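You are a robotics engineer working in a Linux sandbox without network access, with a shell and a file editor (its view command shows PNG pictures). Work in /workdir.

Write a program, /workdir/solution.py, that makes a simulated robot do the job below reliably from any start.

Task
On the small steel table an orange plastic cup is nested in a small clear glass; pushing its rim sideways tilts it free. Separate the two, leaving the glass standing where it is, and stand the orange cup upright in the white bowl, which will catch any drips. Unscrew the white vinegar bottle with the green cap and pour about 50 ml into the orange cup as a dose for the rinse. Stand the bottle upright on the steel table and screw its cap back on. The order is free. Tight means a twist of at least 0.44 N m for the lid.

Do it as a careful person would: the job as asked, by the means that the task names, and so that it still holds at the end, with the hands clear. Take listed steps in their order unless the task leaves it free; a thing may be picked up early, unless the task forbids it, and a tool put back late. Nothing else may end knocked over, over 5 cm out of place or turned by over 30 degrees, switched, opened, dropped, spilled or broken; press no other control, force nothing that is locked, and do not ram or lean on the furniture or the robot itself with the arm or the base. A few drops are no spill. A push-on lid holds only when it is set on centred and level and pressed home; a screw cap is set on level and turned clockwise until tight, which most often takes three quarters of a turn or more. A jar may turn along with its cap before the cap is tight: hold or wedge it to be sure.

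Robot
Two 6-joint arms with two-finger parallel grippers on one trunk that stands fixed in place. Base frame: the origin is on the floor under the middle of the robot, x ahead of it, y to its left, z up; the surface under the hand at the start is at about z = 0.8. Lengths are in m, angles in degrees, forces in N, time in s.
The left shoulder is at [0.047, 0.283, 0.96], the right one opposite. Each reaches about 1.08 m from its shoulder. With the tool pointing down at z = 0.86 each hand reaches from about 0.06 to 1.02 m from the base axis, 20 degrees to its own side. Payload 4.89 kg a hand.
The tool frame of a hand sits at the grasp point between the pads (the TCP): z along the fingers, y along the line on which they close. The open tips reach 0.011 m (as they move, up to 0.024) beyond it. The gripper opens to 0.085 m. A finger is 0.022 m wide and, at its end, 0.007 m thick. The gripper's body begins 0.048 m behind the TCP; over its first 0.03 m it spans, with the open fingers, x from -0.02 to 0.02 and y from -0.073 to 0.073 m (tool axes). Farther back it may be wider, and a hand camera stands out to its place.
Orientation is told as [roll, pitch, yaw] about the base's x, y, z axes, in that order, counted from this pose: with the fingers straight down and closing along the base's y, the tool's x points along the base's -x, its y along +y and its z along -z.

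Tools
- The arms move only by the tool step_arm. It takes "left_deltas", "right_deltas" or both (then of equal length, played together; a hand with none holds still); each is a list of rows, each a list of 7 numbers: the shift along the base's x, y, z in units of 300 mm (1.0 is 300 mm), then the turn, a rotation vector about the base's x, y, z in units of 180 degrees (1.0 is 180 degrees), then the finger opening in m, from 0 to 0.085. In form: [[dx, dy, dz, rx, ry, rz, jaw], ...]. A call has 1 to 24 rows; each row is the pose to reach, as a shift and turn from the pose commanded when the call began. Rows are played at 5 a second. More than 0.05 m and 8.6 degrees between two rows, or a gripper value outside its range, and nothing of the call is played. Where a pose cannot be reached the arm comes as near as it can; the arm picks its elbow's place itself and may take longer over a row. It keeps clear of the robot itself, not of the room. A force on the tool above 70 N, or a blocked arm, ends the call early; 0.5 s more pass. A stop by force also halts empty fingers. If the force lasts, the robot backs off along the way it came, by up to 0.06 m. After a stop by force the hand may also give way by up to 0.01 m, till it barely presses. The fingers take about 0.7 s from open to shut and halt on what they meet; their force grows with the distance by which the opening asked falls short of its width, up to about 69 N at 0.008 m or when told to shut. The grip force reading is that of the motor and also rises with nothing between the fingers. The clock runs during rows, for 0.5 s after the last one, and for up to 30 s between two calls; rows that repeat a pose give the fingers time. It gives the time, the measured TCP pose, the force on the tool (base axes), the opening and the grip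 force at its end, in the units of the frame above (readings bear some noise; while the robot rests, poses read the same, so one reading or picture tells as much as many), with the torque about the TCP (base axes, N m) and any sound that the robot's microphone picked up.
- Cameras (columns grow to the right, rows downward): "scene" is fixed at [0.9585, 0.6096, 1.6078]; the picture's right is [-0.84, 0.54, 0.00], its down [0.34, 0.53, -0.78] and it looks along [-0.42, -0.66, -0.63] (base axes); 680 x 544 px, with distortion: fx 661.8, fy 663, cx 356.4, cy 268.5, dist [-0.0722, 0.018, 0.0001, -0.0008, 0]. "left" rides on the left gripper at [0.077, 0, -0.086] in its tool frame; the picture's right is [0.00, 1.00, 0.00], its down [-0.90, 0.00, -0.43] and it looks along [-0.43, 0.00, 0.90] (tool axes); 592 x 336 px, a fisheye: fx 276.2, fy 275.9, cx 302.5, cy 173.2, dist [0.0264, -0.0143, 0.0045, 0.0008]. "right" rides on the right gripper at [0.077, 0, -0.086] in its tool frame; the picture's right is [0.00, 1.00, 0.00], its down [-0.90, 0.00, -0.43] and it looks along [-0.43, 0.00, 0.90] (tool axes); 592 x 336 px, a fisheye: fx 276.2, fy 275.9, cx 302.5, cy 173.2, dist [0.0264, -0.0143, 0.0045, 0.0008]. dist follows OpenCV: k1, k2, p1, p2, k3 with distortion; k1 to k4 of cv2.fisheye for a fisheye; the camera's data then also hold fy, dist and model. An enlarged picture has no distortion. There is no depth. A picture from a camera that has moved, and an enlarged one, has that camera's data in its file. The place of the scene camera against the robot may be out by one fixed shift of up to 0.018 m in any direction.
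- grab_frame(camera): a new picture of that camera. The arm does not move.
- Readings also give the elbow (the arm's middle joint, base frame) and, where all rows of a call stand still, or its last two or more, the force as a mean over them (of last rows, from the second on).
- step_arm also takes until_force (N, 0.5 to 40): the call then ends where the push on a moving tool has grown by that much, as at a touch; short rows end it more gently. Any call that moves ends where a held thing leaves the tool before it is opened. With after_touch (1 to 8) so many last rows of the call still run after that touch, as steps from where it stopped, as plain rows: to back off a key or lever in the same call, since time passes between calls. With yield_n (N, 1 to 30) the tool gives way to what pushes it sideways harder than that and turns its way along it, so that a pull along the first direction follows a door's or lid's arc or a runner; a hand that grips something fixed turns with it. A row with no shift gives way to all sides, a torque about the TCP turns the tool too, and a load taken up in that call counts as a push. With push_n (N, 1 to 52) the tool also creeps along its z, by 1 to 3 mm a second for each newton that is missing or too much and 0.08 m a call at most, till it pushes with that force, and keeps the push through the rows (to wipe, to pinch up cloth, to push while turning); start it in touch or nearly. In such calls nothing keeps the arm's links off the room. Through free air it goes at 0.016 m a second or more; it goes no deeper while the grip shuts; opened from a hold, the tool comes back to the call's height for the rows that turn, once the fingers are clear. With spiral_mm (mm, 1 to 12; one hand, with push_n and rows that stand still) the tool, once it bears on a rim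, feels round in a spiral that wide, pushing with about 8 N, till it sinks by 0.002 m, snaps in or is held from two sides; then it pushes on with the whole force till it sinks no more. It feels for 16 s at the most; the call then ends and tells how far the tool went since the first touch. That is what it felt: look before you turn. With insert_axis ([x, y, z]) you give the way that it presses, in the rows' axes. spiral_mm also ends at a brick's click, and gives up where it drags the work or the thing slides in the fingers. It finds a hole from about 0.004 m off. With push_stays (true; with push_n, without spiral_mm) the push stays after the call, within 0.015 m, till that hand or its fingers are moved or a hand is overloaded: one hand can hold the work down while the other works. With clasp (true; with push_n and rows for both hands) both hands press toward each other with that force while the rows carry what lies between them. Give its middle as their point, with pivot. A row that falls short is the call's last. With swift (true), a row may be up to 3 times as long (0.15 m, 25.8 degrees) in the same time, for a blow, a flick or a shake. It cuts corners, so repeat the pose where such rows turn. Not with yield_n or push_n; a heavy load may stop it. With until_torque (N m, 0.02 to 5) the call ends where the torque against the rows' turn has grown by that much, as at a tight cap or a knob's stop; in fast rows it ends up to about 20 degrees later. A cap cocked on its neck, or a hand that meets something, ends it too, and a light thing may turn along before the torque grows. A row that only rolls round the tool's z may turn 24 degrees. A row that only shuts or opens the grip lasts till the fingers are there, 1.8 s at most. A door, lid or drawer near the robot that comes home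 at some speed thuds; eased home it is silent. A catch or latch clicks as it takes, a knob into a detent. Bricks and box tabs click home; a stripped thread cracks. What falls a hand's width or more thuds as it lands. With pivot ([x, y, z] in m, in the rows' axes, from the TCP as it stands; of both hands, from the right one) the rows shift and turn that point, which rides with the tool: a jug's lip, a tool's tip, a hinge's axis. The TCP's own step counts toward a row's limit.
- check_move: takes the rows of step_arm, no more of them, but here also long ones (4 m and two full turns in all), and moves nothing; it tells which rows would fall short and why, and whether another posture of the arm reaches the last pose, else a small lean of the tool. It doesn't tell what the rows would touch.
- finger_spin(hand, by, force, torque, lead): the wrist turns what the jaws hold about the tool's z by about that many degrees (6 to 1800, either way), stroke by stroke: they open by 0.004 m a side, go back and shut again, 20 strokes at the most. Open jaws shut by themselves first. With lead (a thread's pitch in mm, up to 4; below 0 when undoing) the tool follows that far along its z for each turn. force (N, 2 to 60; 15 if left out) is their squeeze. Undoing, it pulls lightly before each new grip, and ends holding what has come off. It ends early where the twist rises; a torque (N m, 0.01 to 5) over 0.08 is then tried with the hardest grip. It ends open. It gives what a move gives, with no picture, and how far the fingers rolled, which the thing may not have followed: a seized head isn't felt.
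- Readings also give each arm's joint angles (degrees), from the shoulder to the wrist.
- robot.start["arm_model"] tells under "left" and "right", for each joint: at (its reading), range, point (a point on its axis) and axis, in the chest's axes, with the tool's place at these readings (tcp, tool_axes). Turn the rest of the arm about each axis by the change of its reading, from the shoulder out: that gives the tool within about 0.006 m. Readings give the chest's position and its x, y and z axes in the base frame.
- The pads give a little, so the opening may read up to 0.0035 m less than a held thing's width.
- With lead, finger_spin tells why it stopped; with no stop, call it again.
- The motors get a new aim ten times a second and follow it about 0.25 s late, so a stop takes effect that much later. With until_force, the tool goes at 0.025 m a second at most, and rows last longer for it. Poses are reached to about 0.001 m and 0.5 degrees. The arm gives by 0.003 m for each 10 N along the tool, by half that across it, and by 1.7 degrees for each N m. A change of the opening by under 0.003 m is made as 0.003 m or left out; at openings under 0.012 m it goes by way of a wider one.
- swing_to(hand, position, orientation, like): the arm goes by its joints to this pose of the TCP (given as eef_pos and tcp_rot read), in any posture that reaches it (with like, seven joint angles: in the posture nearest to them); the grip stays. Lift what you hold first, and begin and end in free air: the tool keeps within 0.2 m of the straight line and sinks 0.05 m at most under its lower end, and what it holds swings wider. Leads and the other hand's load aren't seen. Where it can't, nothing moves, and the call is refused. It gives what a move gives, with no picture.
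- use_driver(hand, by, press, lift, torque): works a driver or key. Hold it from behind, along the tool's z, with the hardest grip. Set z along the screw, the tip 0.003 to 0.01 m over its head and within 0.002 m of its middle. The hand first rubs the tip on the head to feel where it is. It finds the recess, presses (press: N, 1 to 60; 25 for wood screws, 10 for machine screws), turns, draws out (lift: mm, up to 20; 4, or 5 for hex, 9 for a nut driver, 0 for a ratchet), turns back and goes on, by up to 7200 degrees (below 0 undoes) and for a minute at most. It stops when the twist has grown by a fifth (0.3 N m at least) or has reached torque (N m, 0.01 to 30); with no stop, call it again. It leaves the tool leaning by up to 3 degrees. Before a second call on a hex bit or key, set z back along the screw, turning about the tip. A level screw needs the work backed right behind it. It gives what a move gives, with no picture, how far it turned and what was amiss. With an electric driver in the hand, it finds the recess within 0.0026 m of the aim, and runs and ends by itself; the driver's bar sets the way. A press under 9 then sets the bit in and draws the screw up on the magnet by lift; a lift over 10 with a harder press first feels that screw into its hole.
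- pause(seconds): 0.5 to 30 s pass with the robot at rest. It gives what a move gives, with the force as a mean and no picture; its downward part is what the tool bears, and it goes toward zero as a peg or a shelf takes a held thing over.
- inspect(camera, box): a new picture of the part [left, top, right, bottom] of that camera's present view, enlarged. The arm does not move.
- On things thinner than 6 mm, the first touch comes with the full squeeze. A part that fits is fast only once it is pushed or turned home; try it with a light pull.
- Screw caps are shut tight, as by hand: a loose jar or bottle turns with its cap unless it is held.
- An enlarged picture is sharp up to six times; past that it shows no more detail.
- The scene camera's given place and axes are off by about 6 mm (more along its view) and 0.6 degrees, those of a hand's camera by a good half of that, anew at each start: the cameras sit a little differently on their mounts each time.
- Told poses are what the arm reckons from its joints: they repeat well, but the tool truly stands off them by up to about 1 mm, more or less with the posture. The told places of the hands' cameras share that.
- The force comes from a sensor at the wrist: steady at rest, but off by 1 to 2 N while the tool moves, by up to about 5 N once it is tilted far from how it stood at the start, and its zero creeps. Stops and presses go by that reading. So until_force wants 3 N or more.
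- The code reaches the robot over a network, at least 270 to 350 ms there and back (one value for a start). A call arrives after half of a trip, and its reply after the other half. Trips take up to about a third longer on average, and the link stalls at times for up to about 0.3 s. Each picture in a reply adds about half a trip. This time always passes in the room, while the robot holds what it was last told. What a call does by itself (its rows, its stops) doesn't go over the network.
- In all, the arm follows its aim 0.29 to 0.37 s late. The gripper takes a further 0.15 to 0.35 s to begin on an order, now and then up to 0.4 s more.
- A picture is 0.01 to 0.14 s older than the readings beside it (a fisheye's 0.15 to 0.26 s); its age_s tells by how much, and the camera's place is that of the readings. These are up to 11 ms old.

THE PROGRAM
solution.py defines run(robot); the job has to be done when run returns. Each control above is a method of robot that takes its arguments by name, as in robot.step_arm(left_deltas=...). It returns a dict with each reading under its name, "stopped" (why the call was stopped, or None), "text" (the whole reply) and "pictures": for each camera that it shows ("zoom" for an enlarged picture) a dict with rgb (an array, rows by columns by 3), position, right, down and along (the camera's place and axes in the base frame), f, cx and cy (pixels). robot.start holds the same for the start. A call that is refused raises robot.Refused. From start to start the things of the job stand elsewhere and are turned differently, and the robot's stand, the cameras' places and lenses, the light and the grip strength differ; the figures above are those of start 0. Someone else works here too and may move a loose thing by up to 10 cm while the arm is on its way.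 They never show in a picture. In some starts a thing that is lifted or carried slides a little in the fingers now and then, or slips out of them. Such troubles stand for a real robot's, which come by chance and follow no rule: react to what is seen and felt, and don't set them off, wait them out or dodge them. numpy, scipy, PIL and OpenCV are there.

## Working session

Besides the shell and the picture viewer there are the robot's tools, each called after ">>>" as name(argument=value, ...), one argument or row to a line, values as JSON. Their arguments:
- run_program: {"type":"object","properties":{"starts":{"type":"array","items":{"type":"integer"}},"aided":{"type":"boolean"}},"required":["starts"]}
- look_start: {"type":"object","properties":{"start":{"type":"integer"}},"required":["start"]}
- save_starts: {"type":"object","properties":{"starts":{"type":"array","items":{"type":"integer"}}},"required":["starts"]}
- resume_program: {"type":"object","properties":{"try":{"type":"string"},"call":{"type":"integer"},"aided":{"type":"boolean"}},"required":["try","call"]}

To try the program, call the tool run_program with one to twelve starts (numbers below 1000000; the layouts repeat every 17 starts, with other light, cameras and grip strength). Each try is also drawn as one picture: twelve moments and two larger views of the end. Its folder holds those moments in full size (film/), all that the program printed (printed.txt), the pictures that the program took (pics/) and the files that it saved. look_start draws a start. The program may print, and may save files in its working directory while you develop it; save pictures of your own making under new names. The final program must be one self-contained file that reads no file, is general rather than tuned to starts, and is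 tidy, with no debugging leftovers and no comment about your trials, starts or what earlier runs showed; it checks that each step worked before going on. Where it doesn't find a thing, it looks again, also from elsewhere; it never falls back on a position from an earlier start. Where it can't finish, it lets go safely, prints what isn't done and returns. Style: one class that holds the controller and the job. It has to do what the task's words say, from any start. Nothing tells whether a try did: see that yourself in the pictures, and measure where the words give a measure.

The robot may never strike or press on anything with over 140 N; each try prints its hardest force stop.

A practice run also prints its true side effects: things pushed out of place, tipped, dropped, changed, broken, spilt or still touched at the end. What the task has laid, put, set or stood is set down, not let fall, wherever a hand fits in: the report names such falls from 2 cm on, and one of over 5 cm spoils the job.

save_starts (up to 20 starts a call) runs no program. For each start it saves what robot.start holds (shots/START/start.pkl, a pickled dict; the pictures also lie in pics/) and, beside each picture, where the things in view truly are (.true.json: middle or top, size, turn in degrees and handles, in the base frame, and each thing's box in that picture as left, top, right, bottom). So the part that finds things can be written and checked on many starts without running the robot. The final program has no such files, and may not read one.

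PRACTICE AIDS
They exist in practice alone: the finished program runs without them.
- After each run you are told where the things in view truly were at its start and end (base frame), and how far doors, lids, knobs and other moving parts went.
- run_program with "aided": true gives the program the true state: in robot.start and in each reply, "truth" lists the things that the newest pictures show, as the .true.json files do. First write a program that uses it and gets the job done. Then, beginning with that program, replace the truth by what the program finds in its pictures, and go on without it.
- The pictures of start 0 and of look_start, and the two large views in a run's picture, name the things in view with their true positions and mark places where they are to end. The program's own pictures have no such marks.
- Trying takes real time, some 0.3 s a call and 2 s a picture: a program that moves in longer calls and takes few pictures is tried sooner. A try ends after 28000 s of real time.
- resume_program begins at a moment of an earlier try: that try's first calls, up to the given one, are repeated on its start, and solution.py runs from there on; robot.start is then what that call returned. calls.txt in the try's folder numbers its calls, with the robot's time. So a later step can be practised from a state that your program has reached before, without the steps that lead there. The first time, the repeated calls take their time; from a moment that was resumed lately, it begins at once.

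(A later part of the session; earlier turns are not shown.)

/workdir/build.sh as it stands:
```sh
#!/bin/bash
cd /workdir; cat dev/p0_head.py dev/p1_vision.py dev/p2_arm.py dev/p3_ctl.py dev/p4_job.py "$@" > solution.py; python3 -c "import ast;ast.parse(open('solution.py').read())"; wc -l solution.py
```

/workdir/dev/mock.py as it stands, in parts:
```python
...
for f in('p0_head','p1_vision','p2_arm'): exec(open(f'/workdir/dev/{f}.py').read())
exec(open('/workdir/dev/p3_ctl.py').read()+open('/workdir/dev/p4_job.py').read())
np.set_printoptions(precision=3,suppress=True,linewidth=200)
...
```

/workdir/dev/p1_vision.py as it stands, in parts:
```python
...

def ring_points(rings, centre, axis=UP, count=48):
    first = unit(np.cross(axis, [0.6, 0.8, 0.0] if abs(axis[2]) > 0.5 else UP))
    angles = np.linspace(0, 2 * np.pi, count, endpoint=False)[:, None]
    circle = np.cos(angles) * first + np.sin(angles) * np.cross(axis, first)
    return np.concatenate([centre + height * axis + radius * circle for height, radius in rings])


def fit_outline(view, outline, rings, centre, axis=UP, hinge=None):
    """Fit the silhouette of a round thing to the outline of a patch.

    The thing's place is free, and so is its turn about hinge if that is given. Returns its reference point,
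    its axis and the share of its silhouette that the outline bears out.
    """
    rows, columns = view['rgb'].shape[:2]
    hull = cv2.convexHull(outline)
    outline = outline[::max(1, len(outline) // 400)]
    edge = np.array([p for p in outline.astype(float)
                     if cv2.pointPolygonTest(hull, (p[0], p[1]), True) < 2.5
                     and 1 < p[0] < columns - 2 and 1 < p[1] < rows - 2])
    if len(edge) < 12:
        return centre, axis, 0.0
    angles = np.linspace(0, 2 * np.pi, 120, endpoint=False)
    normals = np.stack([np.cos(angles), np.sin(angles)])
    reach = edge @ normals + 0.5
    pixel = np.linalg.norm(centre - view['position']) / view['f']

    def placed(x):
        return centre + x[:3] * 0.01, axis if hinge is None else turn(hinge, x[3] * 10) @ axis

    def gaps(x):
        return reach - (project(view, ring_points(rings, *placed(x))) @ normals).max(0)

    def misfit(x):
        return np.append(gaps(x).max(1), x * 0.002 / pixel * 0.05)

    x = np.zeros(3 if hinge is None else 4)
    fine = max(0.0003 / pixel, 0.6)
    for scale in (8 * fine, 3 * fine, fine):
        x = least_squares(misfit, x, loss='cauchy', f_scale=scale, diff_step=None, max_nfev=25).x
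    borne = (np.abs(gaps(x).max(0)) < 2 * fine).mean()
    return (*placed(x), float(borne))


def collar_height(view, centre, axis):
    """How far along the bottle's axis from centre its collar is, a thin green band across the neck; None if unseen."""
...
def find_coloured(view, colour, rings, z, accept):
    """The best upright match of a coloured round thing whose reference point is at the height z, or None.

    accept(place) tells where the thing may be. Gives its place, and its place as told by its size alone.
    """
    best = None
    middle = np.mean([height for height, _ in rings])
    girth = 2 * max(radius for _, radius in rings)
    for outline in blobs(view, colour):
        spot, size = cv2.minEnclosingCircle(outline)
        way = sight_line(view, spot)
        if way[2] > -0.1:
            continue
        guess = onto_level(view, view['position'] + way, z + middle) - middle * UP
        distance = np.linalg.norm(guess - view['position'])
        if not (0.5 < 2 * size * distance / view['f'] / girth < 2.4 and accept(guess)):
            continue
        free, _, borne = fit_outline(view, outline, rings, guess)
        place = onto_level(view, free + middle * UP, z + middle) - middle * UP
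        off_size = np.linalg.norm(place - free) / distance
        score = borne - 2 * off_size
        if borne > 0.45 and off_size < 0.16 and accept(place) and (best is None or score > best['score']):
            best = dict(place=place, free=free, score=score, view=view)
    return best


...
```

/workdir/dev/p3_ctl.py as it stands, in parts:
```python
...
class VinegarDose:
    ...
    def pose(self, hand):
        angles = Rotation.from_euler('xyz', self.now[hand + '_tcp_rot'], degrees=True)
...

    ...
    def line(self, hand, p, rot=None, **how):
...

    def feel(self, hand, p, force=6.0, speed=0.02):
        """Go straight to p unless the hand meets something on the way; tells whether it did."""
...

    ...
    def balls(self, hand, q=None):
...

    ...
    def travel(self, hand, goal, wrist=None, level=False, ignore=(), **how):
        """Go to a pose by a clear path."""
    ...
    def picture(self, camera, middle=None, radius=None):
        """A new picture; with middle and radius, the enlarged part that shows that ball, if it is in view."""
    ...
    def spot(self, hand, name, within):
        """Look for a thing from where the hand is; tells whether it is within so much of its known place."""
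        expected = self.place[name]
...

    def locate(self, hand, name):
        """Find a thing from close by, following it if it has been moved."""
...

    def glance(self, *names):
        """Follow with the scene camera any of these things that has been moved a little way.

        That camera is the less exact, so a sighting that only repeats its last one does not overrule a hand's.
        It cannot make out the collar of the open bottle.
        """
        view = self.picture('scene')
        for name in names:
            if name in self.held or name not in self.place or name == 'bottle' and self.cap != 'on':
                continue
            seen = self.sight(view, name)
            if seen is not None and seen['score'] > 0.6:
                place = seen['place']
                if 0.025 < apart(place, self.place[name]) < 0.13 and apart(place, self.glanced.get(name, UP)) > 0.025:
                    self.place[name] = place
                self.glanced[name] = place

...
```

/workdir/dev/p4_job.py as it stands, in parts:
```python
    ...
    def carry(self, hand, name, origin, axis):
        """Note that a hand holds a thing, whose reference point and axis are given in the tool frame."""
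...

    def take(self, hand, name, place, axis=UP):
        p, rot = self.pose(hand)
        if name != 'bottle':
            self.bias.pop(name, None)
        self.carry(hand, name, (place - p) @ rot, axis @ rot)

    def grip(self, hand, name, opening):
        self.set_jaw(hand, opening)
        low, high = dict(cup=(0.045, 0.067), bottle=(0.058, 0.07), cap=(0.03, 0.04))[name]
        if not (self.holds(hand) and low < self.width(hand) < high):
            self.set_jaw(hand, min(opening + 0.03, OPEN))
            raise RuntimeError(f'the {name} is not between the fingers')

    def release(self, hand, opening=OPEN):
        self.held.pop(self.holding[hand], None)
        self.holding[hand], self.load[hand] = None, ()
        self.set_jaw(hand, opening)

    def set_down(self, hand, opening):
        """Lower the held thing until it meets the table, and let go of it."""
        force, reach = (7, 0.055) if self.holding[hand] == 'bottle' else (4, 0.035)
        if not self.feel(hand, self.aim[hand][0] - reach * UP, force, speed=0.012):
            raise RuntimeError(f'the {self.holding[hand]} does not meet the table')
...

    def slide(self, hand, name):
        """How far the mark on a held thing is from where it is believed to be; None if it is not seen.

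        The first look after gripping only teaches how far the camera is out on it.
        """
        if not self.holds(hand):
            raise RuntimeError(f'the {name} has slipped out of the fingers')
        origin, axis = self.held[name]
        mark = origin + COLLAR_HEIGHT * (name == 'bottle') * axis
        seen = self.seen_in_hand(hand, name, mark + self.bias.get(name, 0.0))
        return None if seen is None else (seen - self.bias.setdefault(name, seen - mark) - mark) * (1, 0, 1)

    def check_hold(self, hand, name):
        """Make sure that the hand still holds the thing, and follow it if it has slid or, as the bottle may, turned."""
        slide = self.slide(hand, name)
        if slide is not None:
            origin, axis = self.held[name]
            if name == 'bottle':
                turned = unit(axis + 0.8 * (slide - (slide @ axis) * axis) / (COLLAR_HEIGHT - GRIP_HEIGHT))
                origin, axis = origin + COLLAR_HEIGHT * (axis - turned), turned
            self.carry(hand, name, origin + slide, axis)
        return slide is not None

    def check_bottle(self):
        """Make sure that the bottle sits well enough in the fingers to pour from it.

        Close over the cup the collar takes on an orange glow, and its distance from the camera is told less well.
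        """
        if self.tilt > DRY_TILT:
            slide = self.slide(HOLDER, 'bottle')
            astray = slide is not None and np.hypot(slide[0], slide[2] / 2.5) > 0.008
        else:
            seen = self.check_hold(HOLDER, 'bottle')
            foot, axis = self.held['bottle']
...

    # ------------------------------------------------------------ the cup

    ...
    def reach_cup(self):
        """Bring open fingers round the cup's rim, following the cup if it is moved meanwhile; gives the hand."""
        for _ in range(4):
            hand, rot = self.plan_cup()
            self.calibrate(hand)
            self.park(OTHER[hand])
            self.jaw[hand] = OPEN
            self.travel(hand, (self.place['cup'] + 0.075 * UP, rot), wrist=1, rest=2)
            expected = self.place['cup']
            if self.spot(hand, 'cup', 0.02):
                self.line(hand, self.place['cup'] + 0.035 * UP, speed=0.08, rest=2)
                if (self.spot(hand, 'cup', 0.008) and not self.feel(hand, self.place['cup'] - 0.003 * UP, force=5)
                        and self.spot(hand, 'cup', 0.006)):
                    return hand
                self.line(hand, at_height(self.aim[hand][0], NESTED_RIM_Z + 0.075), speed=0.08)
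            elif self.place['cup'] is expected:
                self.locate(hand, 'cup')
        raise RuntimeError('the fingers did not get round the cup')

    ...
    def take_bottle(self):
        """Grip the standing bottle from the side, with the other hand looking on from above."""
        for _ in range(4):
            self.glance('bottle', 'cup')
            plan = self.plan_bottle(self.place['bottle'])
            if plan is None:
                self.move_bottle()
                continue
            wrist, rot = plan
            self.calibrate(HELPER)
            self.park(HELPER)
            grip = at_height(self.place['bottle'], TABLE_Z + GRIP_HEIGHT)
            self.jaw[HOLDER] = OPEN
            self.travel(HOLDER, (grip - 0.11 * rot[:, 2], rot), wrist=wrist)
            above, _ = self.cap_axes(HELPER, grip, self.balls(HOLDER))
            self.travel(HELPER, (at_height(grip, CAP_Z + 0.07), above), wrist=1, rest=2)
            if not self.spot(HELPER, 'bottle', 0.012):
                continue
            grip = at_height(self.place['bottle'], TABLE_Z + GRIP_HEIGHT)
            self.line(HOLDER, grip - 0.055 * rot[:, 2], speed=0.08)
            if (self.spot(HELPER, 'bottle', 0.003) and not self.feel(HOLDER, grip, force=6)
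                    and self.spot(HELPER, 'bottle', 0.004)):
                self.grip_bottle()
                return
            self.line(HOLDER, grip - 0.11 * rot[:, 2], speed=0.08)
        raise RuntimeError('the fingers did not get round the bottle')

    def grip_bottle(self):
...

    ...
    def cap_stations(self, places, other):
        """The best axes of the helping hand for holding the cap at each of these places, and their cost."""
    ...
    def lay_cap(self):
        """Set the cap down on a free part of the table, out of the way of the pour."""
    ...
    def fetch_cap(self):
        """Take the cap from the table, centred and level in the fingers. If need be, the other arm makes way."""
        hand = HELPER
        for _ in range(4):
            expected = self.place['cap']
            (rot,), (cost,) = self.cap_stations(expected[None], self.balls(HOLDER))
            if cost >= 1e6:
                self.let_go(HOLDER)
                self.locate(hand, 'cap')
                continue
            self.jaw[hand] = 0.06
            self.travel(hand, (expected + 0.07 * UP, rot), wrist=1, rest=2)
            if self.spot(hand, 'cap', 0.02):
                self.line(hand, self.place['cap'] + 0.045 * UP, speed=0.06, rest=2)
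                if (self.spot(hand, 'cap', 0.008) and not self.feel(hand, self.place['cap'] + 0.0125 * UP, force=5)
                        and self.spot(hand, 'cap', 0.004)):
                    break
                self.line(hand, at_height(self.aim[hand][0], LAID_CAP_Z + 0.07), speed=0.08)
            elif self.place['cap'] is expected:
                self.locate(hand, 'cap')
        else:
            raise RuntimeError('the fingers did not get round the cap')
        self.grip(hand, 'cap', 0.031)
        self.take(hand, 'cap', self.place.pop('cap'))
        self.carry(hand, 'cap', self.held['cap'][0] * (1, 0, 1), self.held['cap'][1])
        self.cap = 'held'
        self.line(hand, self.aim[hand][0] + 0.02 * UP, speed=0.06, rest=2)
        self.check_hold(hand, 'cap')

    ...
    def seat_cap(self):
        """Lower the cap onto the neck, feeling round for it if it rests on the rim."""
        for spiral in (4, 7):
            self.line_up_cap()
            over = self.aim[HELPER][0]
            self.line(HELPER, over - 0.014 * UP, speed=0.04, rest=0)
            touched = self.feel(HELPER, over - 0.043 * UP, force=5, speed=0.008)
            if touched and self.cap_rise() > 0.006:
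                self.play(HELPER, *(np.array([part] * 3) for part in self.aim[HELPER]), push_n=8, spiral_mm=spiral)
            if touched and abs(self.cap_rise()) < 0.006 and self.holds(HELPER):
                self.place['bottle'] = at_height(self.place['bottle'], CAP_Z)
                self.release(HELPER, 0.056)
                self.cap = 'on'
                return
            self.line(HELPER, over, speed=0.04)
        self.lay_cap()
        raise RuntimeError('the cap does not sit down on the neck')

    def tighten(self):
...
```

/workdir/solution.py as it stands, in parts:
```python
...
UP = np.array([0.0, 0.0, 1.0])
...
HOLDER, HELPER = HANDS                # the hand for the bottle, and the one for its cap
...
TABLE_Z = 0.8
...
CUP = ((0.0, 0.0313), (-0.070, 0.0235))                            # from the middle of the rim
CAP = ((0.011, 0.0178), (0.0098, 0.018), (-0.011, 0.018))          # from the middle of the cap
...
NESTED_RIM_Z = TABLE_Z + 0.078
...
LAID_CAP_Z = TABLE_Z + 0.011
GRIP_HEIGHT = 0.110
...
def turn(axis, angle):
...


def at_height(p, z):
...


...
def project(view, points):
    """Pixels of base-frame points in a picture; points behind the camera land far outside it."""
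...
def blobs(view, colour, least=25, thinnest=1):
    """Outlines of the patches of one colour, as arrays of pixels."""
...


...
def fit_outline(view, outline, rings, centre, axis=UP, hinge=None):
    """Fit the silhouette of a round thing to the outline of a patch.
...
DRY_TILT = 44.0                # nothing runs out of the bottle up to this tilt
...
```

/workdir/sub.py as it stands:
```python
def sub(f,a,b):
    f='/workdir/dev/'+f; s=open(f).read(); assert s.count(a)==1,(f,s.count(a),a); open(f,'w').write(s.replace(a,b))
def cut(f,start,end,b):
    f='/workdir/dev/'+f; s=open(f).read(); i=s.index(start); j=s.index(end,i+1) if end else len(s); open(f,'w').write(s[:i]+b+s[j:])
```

```bash
cd /workdir && python3 - <<'E'
from sub import *
f='p4_job.py'
sub(f,"""        if name != 'bottle':
            self.bias.pop(name, None)
""","""        self.bias.pop(name, None)
""")
cut(f,"        p, rot = self.pose(hand)\n        centre, up = p + rot @ mark","    def slide(self",'''        p, rot = self.pose(hand)
        axis = self.held[name][1]
        centre, up = p + rot @ mark, rot @ axis
        if name == 'bottle':
            height = collar_height(self.picture(hand, centre - 0.01 * up, 0.042), centre, up)
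            return None if height is None else mark + height * axis
        if name == 'cup':
            view = self.picture(hand, centre - 0.03 * up, 0.062)
            fits = [fit_outline(view, outline, CUP, centre, up) for outline in blobs(view, 'orange', 15000, 9)]
        else:
            view = self.picture(hand, centre, 0.036)
            middle, side = project(view, centre + np.outer([0, 0.012], rot[:, 1]))[:, 0]
            arcs = [outline[np.abs(outline[:, 0] - middle) < side - middle]
                    for outline in blobs(view, 'green', 15000, 9)]
            fits = [fit_outline(view, arc, CAP, centre, up) for arc in arcs if len(arc) > 100]
        found = [(place - p) @ rot for place, _, borne in fits
                 if borne > 0.45 or borne > 0.35 and np.linalg.norm(place - centre) < 0.009]
        found = [seen for seen in found if (np.abs(seen - mark) < (0.018, 0.008, 0.02)).all()]
        return min(found, key=lambda seen: np.linalg.norm(seen - mark), default=None)

''')
cut(f,"    def check_hold(self","    # ------------------------------------------------------------ the cup",'''    def check_hold(self, hand, name):
        """Make sure that the hand still holds the thing, and follow it if it has slid; tells whether it was seen."""
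        slide = self.slide(hand, name)
        if slide is not None:
            origin, axis = self.held[name]
            self.carry(hand, name, origin + slide, axis)
        return slide is not None

    def check_bottle(self):
        """Make sure that the bottle sits well enough in the fingers to pour from it."""
        if self.tilt > DRY_TILT:
            slide = self.slide(HOLDER, 'bottle')
            astray = slide is not None and np.linalg.norm(slide) > 0.008
        else:
            seen = self.check_hold(HOLDER, 'bottle')
            foot, axis = self.held['bottle']
            astray = np.linalg.norm(foot + GRIP_HEIGHT * axis) > 0.015 if seen else 'bottle' in self.bias
        if astray:
            raise RuntimeError('the bottle has slid in the fingers')

''')
sub(f,"""        self.grip_bottle()
        if (slide := self.slide(hand, 'bottle')) is not None:
            self.place['bottle'] = self.place['bottle'] + at_height(self.grip_axes @ slide, 0)
            self.take(hand, 'bottle', at_height(self.place['bottle'], TABLE_Z))
""","""        self.grip_bottle()
""")
# look from elsewhere
sub('p3_ctl.py','''    def glance(self, *names):''','''    def confirm(self, hand, name, within):
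        """As spot, but a thing that is not seen at all is then looked for from elsewhere."""
        expected = self.place[name]
        if self.spot(hand, name, within):
            return True
        if self.place[name] is expected:
            self.locate(hand, name)
        return False

    def glance(self, *names):''')
sub(f,"""            expected = self.place['cup']
            if self.spot(hand, 'cup', 0.02):
                self.line(hand, self.place['cup'] + 0.035 * UP, speed=0.08, rest=2)
                if (self.spot(hand, 'cup', 0.008) and not self.feel(hand, self.place['cup'] - 0.003 * UP, force=5)
                        and self.spot(hand, 'cup', 0.006)):
                    return hand
                self.line(hand, at_height(self.aim[hand][0], NESTED_RIM_Z + 0.075), speed=0.08)
            elif self.place['cup'] is expected:
                self.locate(hand, 'cup')
""","""            if not self.confirm(hand, 'cup', 0.02):
                continue
            self.line(hand, self.place['cup'] + 0.035 * UP, speed=0.08, rest=2)
            if (self.spot(hand, 'cup', 0.008) and not self.feel(hand, self.place['cup'] - 0.003 * UP, force=5)
                    and self.spot(hand, 'cup', 0.006)):
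                return hand
            self.line(hand, at_height(self.aim[hand][0], NESTED_RIM_Z + 0.075), speed=0.08)
""")
sub(f,"""            if not self.spot(HELPER, 'bottle', 0.012):
                continue""","""            if not self.confirm(HELPER, 'bottle', 0.012):
                continue""")
sub(f,"""            expected = self.place['cap']
            (rot,), (cost,) = self.cap_stations(expected[None], self.balls(HOLDER))
""","""            (rot,), (cost,) = self.cap_stations(self.place['cap'][None], self.balls(HOLDER))
""")
sub(f,"""            self.travel(hand, (expected + 0.07 * UP, rot), wrist=1, rest=2)
            if self.spot(hand, 'cap', 0.02):
                self.line(hand, self.place['cap'] + 0.045 * UP, speed=0.06, rest=2)
                if (self.spot(hand, 'cap', 0.008) and not self.feel(hand, self.place['cap'] + 0.0125 * UP, force=5)
                        and self.spot(hand, 'cap', 0.004)):
                    break
                self.line(hand, at_height(self.aim[hand][0], LAID_CAP_Z + 0.07), speed=0.08)
            elif self.place['cap'] is expected:
                self.locate(hand, 'cap')
""","""            self.travel(hand, (self.place['cap'] + 0.07 * UP, rot), wrist=1, rest=2)
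            if not self.confirm(hand, 'cap', 0.02):
                continue
            self.line(hand, self.place['cap'] + 0.045 * UP, speed=0.06, rest=2)
            if (self.spot(hand, 'cap', 0.008) and not self.feel(hand, self.place['cap'] + 0.0125 * UP, force=5)
                    and self.spot(hand, 'cap', 0.004)):
                break
            self.line(hand, at_height(self.aim[hand][0], LAID_CAP_Z + 0.07), speed=0.08)
""")
sub(f,"""        self.lay_cap()
        raise RuntimeError('the cap does not sit down on the neck')""","""        self.lay_cap()
        self.locate(HELPER, 'bottle')
        raise RuntimeError('the cap does not sit down on the neck')""")
E
./build.sh dev/p9_log.py; grep -n "hinge" solution.py; awk 'length>120' dev/p[0-4]*.py; cat dev/mock.py | head -80; nproc
```

```text
1918 solution.py
154:def fit_outline(view, outline, rings, centre, axis=UP, hinge=None):
157:    The thing's place is free, and so is its turn about hinge if that is given. Returns its reference point,
174:        return centre + x[:3] * 0.01, axis if hinge is None else turn(hinge, x[3] * 10) @ axis
182:    x = np.zeros(3 if hinge is None else 4)
# kinematic mock: true places instead of pictures
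import sys,pickle,json,time,traceback
for f in('p0_head','p1_vision','p2_arm'): exec(open(f'/workdir/dev/{f}.py').read())
exec(open('/workdir/dev/p3_ctl.py').read()+open('/workdir/dev/p4_job.py').read())
np.set_printoptions(precision=3,suppress=True,linewidth=200)
def layout(S):
    st=pickle.load(open(f'/workdir/shots/{S}/start.pkl','rb')); T={}
    for c in('scene','left','right'):
        for t in json.load(open(f'/workdir/shots/{S}/pics/000_{c}.true.json'))['things']: T.setdefault(t['name'],np.array(t.get('centre',t.get('top',[0,0,0])),float))
    P=dict(bottle=at_height(T['cleaning vinegar bottle'],CAP_Z),cup=at_height(T['dosing cup'],NESTED_RIM_Z),bowl=at_height(T['breakfast bowl'],BOWL_RIM[0]))
    if 'breakfast cup' in T: P['mug']=at_height(T['breakfast cup'],MUG_RIM[0])
    return st,T['ware table'],P
class Bot:
    class Refused(Exception): pass
    def __init__(s,st):
        s.start=st; s.r={k:v for k,v in st.items() if k!='pictures'}; s.rows=0; s.calls=0; s.cmd={}; s.job=None; s.mingap={}
        for h in HANDS: s.cmd[h]=(np.array(st[h+'_eef_pos']),Rotation.from_euler('xyz',st[h+'_tcp_rot'],degrees=True).as_matrix()@TOOL_DOWN)
    def put(s,h,p,R,wrist=None):
        w=wrist or (1 if s.r[h+'_joint angles'][5]>0 else -1); q=arm_joints(h,p,R,w)
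        if not np.isfinite(q).all() or (q<JOINT_LOW-5).any() or (q>JOINT_HIGH+5).any(): raise Exception(f'mock: {h} out of range {q} at {p}')
        s.cmd[h]=(p,R); s.r=dict(s.r); s.r[h+'_eef_pos']=list(p); s.r[h+'_tcp_rot']=list(Rotation.from_matrix(R@TOOL_DOWN).as_euler('xyz',degrees=True)); s.r[h+'_joint angles']=list(np.insert(q,2,0))
    def done(s,dt,**k):
        s.calls+=1; s.r=dict(s.r,time=s.r['time']+dt+0.85,stopped=None,text=''); s.r.update(k); return s.r
    def step_arm(s,left_deltas=None,right_deltas=None,**k):
        h='left' if left_deltas else 'right'; rows=np.array(left_deltas or right_deltas); assert 0<len(rows)<=24; p0,R0=s.cmd[h]; prev=np.zeros(7)
        for r in rows:
            assert np.linalg.norm(r[:3]-prev[:3])*0.3<=0.05,'row too long'
            assert np.degrees((Rotation.from_rotvec(r[3:6]*np.pi)*Rotation.from_rotvec(prev[3:6]*np.pi).inv()).magnitude())<=8.6,'turn too big'
            prev=r; s.put(h,p0+r[:3]*0.3,Rotation.from_rotvec(r[3:6]*np.pi).as_matrix()@R0)
        j=rows[-1,6]; s.r[h+'_width']={0.057:0.061,0.054:0.0635}.get(round(j,4),0.0347 if j<0.034 else j); s.rows+=len(rows)
        return s.done(len(rows)*0.2)
    def pause(s,seconds): return s.done(seconds)
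    def swing_to(s,hand,position,orientation,like):
        s.put(hand,np.array(position),Rotation.from_euler('xyz',orientation,degrees=True).as_matrix()@TOOL_DOWN,1 if like[5]>0 else -1); return s.done(4)
    def finger_spin(s,hand,by,**k):
        s.r[hand+'_width']=0.0347 if by<0 else 0.052; return s.done(20,text='come off torque asked',**{'fingers rolled':260})
class Mock(VinegarDose):
    def __init__(s,bot,tab,P): super().__init__(bot); s.P=P; s.tab=tab; s.vol=0; s.log=[]
    def picture(s,camera,middle=None,radius=None): s.robot.done(0); return s.camera_at(camera)
    def sight(s,view,name,within=None):
        if name=='cap': return dict(place=s.place['cap'],free=s.place['cap'],score=1,view=view)
        if name not in s.P: return None
        p=s.P[name] if name!='cup' or 'glass' not in s.place else at_height(s.P['bowl'],STOOD_RIM_Z)
        if name=='bottle' and s.cap!='on': p=at_height(p,0.985)
        if within and apart(p,s.place[name])>within: return None
        return dict(place=p,free=p,score=1,view=view)
    def seen_in_hand(s,hand,name,mark): return mark
    def feel(s,hand,p,force=6,speed=0.02):
        if force==7 or (force==4 and speed==0.012): s.line(hand,s.aim[hand][0]-0.015*UP); return True
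        if speed==0.008: s.line(hand,p+0.008*UP); return True
        return super().feel(hand,p,force,speed)
    def glass_stayed(s,lift): return True
    def gauge(s):
        s.vol=min(52,s.vol+max(0,s.tilt-95)*3); s.poured=s.vol; s.call('pause',seconds=0)
    def plan_cup(s):
        r=super().plan_cup(); s.log.append(f'cup:{r[0][0]} lean {np.degrees(np.arccos(-r[1][2,2])):.0f}'); return r
    def plan_bottle(s,place):
        t=time.time(); r=super().plan_bottle(place)
        s.log.append(f'w{r[0]} az {np.degrees(np.arctan2(r[1][1,2],r[1][0,2])):.0f} dip {-np.degrees(np.arcsin(r[1][2,2])):.0f} ({time.time()-t:.1f}s)' if r else 'none')
        return r
    def follow(s,hand,path,**k):
        L=np.linalg.norm(np.diff(path[0],axis=0),axis=1).sum(); D=np.linalg.norm(path[0][0]-path[0][-1])
        if L>D+0.45: s.log.append(f'LONG {hand[0]} {s.holding[hand]} {L:.2f}/{D:.2f}')
        return super().follow(hand,path,**k)
    def better_place(s):
        r=super().better_place(); s.goal=r; s.log.append(f'MOVE {r[:2]}'); return r
    def set_down(s,hand,opening):
        if s.holding[hand]=='bottle' and opening==0.056: s.P['bottle']=at_height(s.goal,CAP_Z)
        super().set_down(hand,opening)
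    def attempt(s,step,*a):
        step(*a); return True
    def lay_cap(s):
        super().lay_cap(); s.log.append(f"cap {s.place['cap'][:2]-s.place['bottle'][:2]}")
    def bring_bottle(s):
        v=super().bring_bottle(); u=s.tipping[1]; s.log.append(f'to {s.tipping[0]} az {np.degrees(np.arctan2(u[1,2],u[0,2])):.0f}'); return v
def trial(S,seed=None,verbose=False):
    st,tab,P=layout(S); global find_table; find_table=lambda v:tab
    what=''
    if seed is not None:
        g=np.random.default_rng(seed); R=dict(bottle=0.033,cup=0.036,bowl=0.064,mug=0.05)
2
```

```bash
cd /workdir && python3 - <<'E'
from sub import *
f='p1_vision.py'
cut(f,'def fit_outline','    rows, columns = view[\'rgb\'].shape[:2]\n    hull','''def fit_outline(view, outline, rings, centre, axis=UP):
    """Fit the silhouette of a round thing to the outline of a patch, beginning with its reference point at centre.

    Returns that point and the share of the silhouette that the outline bears out.
    """
''')
sub(f,"        return centre, axis, 0.0\n","        return centre, 0.0\n")
sub(f,'''    def placed(x):
        return centre + x[:3] * 0.01, axis if hinge is None else turn(hinge, x[3] * 10) @ axis

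''','')
sub(f,"ring_points(rings, *placed(x))","ring_points(rings, centre + x * 0.01, axis)")
sub(f,"np.zeros(3 if hinge is None else 4)","np.zeros(3)")
sub(f,"f_scale=scale, diff_step=None, max_nfev","f_scale=scale, max_nfev")
sub(f,"""    borne = (np.abs(gaps(x).max(0)) < 2 * fine).mean()
    return (*placed(x), float(borne))""","""    return centre + x * 0.01, float((np.abs(gaps(x).max(0)) < 2 * fine).mean())""")
sub(f,"free, _, borne = fit_outline","free, borne = fit_outline")
sub(f,"def ring_points(rings, centre, axis=UP, count=48):","def ring_points(rings, centre, axis):")
sub(f,"np.linspace(0, 2 * np.pi, count, endpoint=False)","np.linspace(0, 2 * np.pi, 48, endpoint=False)")
sub('p4_job.py',"for place, _, borne in fits","for place, borne in fits")
E
./build.sh; grep -n "ring_points\|fit_outline" solution.py; (OMP_NUM_THREADS=1 python3 dev/mock.py 0 1 2 3 4 5 6 7 8 > /tmp/m1.txt 2>&1 &  OMP_NUM_THREADS=1 python3 dev/mock.py 9 10 11 12 13 14 15 16 > /tmp/m2.txt 2>&1; wait); cat /tmp/m1.txt /tmp/m2.txt | cut -c1-200; python3 -m pyflakes solution.py 2>&1 | head
```

```text
1819 solution.py
147:def ring_points(rings, centre, axis):
154:def fit_outline(view, outline, rings, centre, axis=UP):
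173:        return reach - (project(view, ring_points(rings, centre + x * 0.01, axis)) @ normals).max(0)
217:        free, borne = fit_outline(view, outline, rings, guess)
1113:            fits = [fit_outline(view, outline, CUP, centre, up) for outline in blobs(view, 'orange', 15000, 9)]
1119:            fits = [fit_outline(view, arc, CAP, centre, up) for arc in arcs if len(arc) > 100]
The orange cup holds about 48 ml.
0 None  B [0.593 0.033] W [0.426 0.132] C [0.74 0.16] ok | cup:l lean 0 w-1 az 10 dip 5 (1.5s) cap [ 0.137 -0.055] to 75 az 5 | t 398 calls 211 cpu 5
The orange cup holds about 48 ml.
1 None  B [0.316 0.163] W [0.582 0.14 ] C [0.74  0.211] ok | cup:l lean 0 w1 az -110 dip 5 (0.9s) cap [ 0.05  -0.135] to 315 az -115 | t 387 calls 207 cpu 3
The orange cup holds about 48 ml.
2 None  B [ 0.362 -0.109] W [ 0.592 -0.169] C [0.74  0.002] ok | cup:l lean 0 w-1 az -50 dip 5 (0.8s) cap [0.134 0.167] to 270 az -20 | t 396 calls 212 cpu 3
The orange cup holds about 48 ml.
3 None  B [0.438 0.035] W [0.569 0.072] C [ 0.79 -0.08] ok | cup:r lean 0 w-1 az -10 dip 5 (0.8s) cap [ 0.16  -0.133] to 60 az -10 | t 395 calls 213 cpu 3
The orange cup holds about 48 ml.
4 None  B [0.4  0.13] W [ 0.453 -0.075] C [0.656 0.07 ] ok | cup:l lean 0 none w1 az -140 dip 5 (0.7s) MOVE [0.4  0.13] w1 az -140 dip 5 (0.7s) cap [ 0.2   -0.128] to 285 az -145 | t 431 calls 231 cpu
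The orange cup holds about 48 ml.
5 None  B [ 0.373 -0.097] W [0.727 0.081] C [ 0.79  -0.105] ok | cup:r lean 0 w-1 az -50 dip 5 (0.8s) cap [ 0.173 -0.027] to 45 az -25 | t 394 calls 211 cpu 3
The orange cup holds about 48 ml.
6 None  B [0.477 0.018] W [0.433 0.203] C [0.739 0.07 ] ok | cup:l lean 0 w1 az -140 dip 5 (0.8s) cap [ 0.199 -0.042] to 255 az -175 | t 397 calls 211 cpu 3
The orange cup holds about 48 ml.
7 None  B [ 0.496 -0.111] W [0.669 0.105] C [ 0.74  -0.045] ok | cup:r lean 0 w-1 az -30 dip 5 (0.8s) cap [0.182 0.011] to 60 az -10 | t 403 calls 218 cpu 3
The orange cup holds about 48 ml.
8 None  B [ 0.435 -0.047] W [ 0.579 -0.105] C [ 0.754 -0.03 ] ok | cup:l lean 0 w1 az -140 dip 5 (0.6s) cap [ 0.267 -0.051] to 300 az -130 | t 389 calls 210 cpu 2
The orange cup holds about 48 ml.
9 None  B [ 0.533 -0.152] W [0.422 0.065] C [ 0.761 -0.03 ] ok | cup:l lean 0 w-1 az -10 dip 5 (1.2s) cap [0.143 0.158] to 75 az 5 | t 407 calls 216 cpu 4
The orange cup holds about 48 ml.
10 None  B [0.473 0.13 ] W [0.624 0.015] C [0.79  0.151] ok | cup:l lean 0 w1 az -130 dip 5 (0.8s) cap [-0.057 -0.126] to 300 az -130 | t 385 calls 209 cpu 3
The orange cup holds about 48 ml.
11 None  B [0.583 0.119] W [0.414 0.079] C [ 0.78 -0.03] ok | cup:r lean 0 w1 az -130 dip 5 (1.4s) cap [ 0.017 -0.139] to 255 az -175 | t 391 calls 207 cpu 4
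The orange cup holds about 48 ml.
12 None  B [0.49  0.187] W [0.487 0.04 ] C [0.79  0.064] ok | cup:l lean 0 w1 az -130 dip 5 (1.0s) cap [ 0.16  -0.079] to 285 az -145 | t 387 calls 208 cpu 4
The orange cup holds about 48 ml.
13 None  B [0.557 0.101] W [ 0.459 -0.031] C [ 0.79  -0.065] ok | cup:r lean 0 w1 az -140 dip 5 (0.8s) cap [ 0.067 -0.149] to 270 az -160 | t 385 calls 207 cpu 3
The orange cup holds about 48 ml.
14 None  B [0.448 0.207] W [0.601 0.055] C [0.74  0.104] ok | cup:l lean 0 w1 az -130 dip 5 (1.0s) cap [-0.082 -0.099] to 315 az -115 | t 383 calls 207 cpu 3
The orange cup holds about 48 ml.
15 None  B [0.485 0.24 ] W [ 0.586 -0.022] C [0.79 0.19] ok | cup:l lean 0 w1 az -130 dip 5 (0.9s) cap [ 0.165 -0.082] to 300 az -130 | t 393 calls 211 cpu 3
The orange cup holds about 48 ml.
16 None  B [0.373 0.116] W [ 0.458 -0.025] C [0.676 0.02 ] ok | cup:l lean 0 w1 az -140 dip 5 (0.7s) cap [ 0.225 -0.008] to 300 az -130 | t 386 calls 209 cpu 3
python3.13: No module named pyflakes
```

```bash
cd /workdir && ./build.sh
```

```text
1819 solution.py
```

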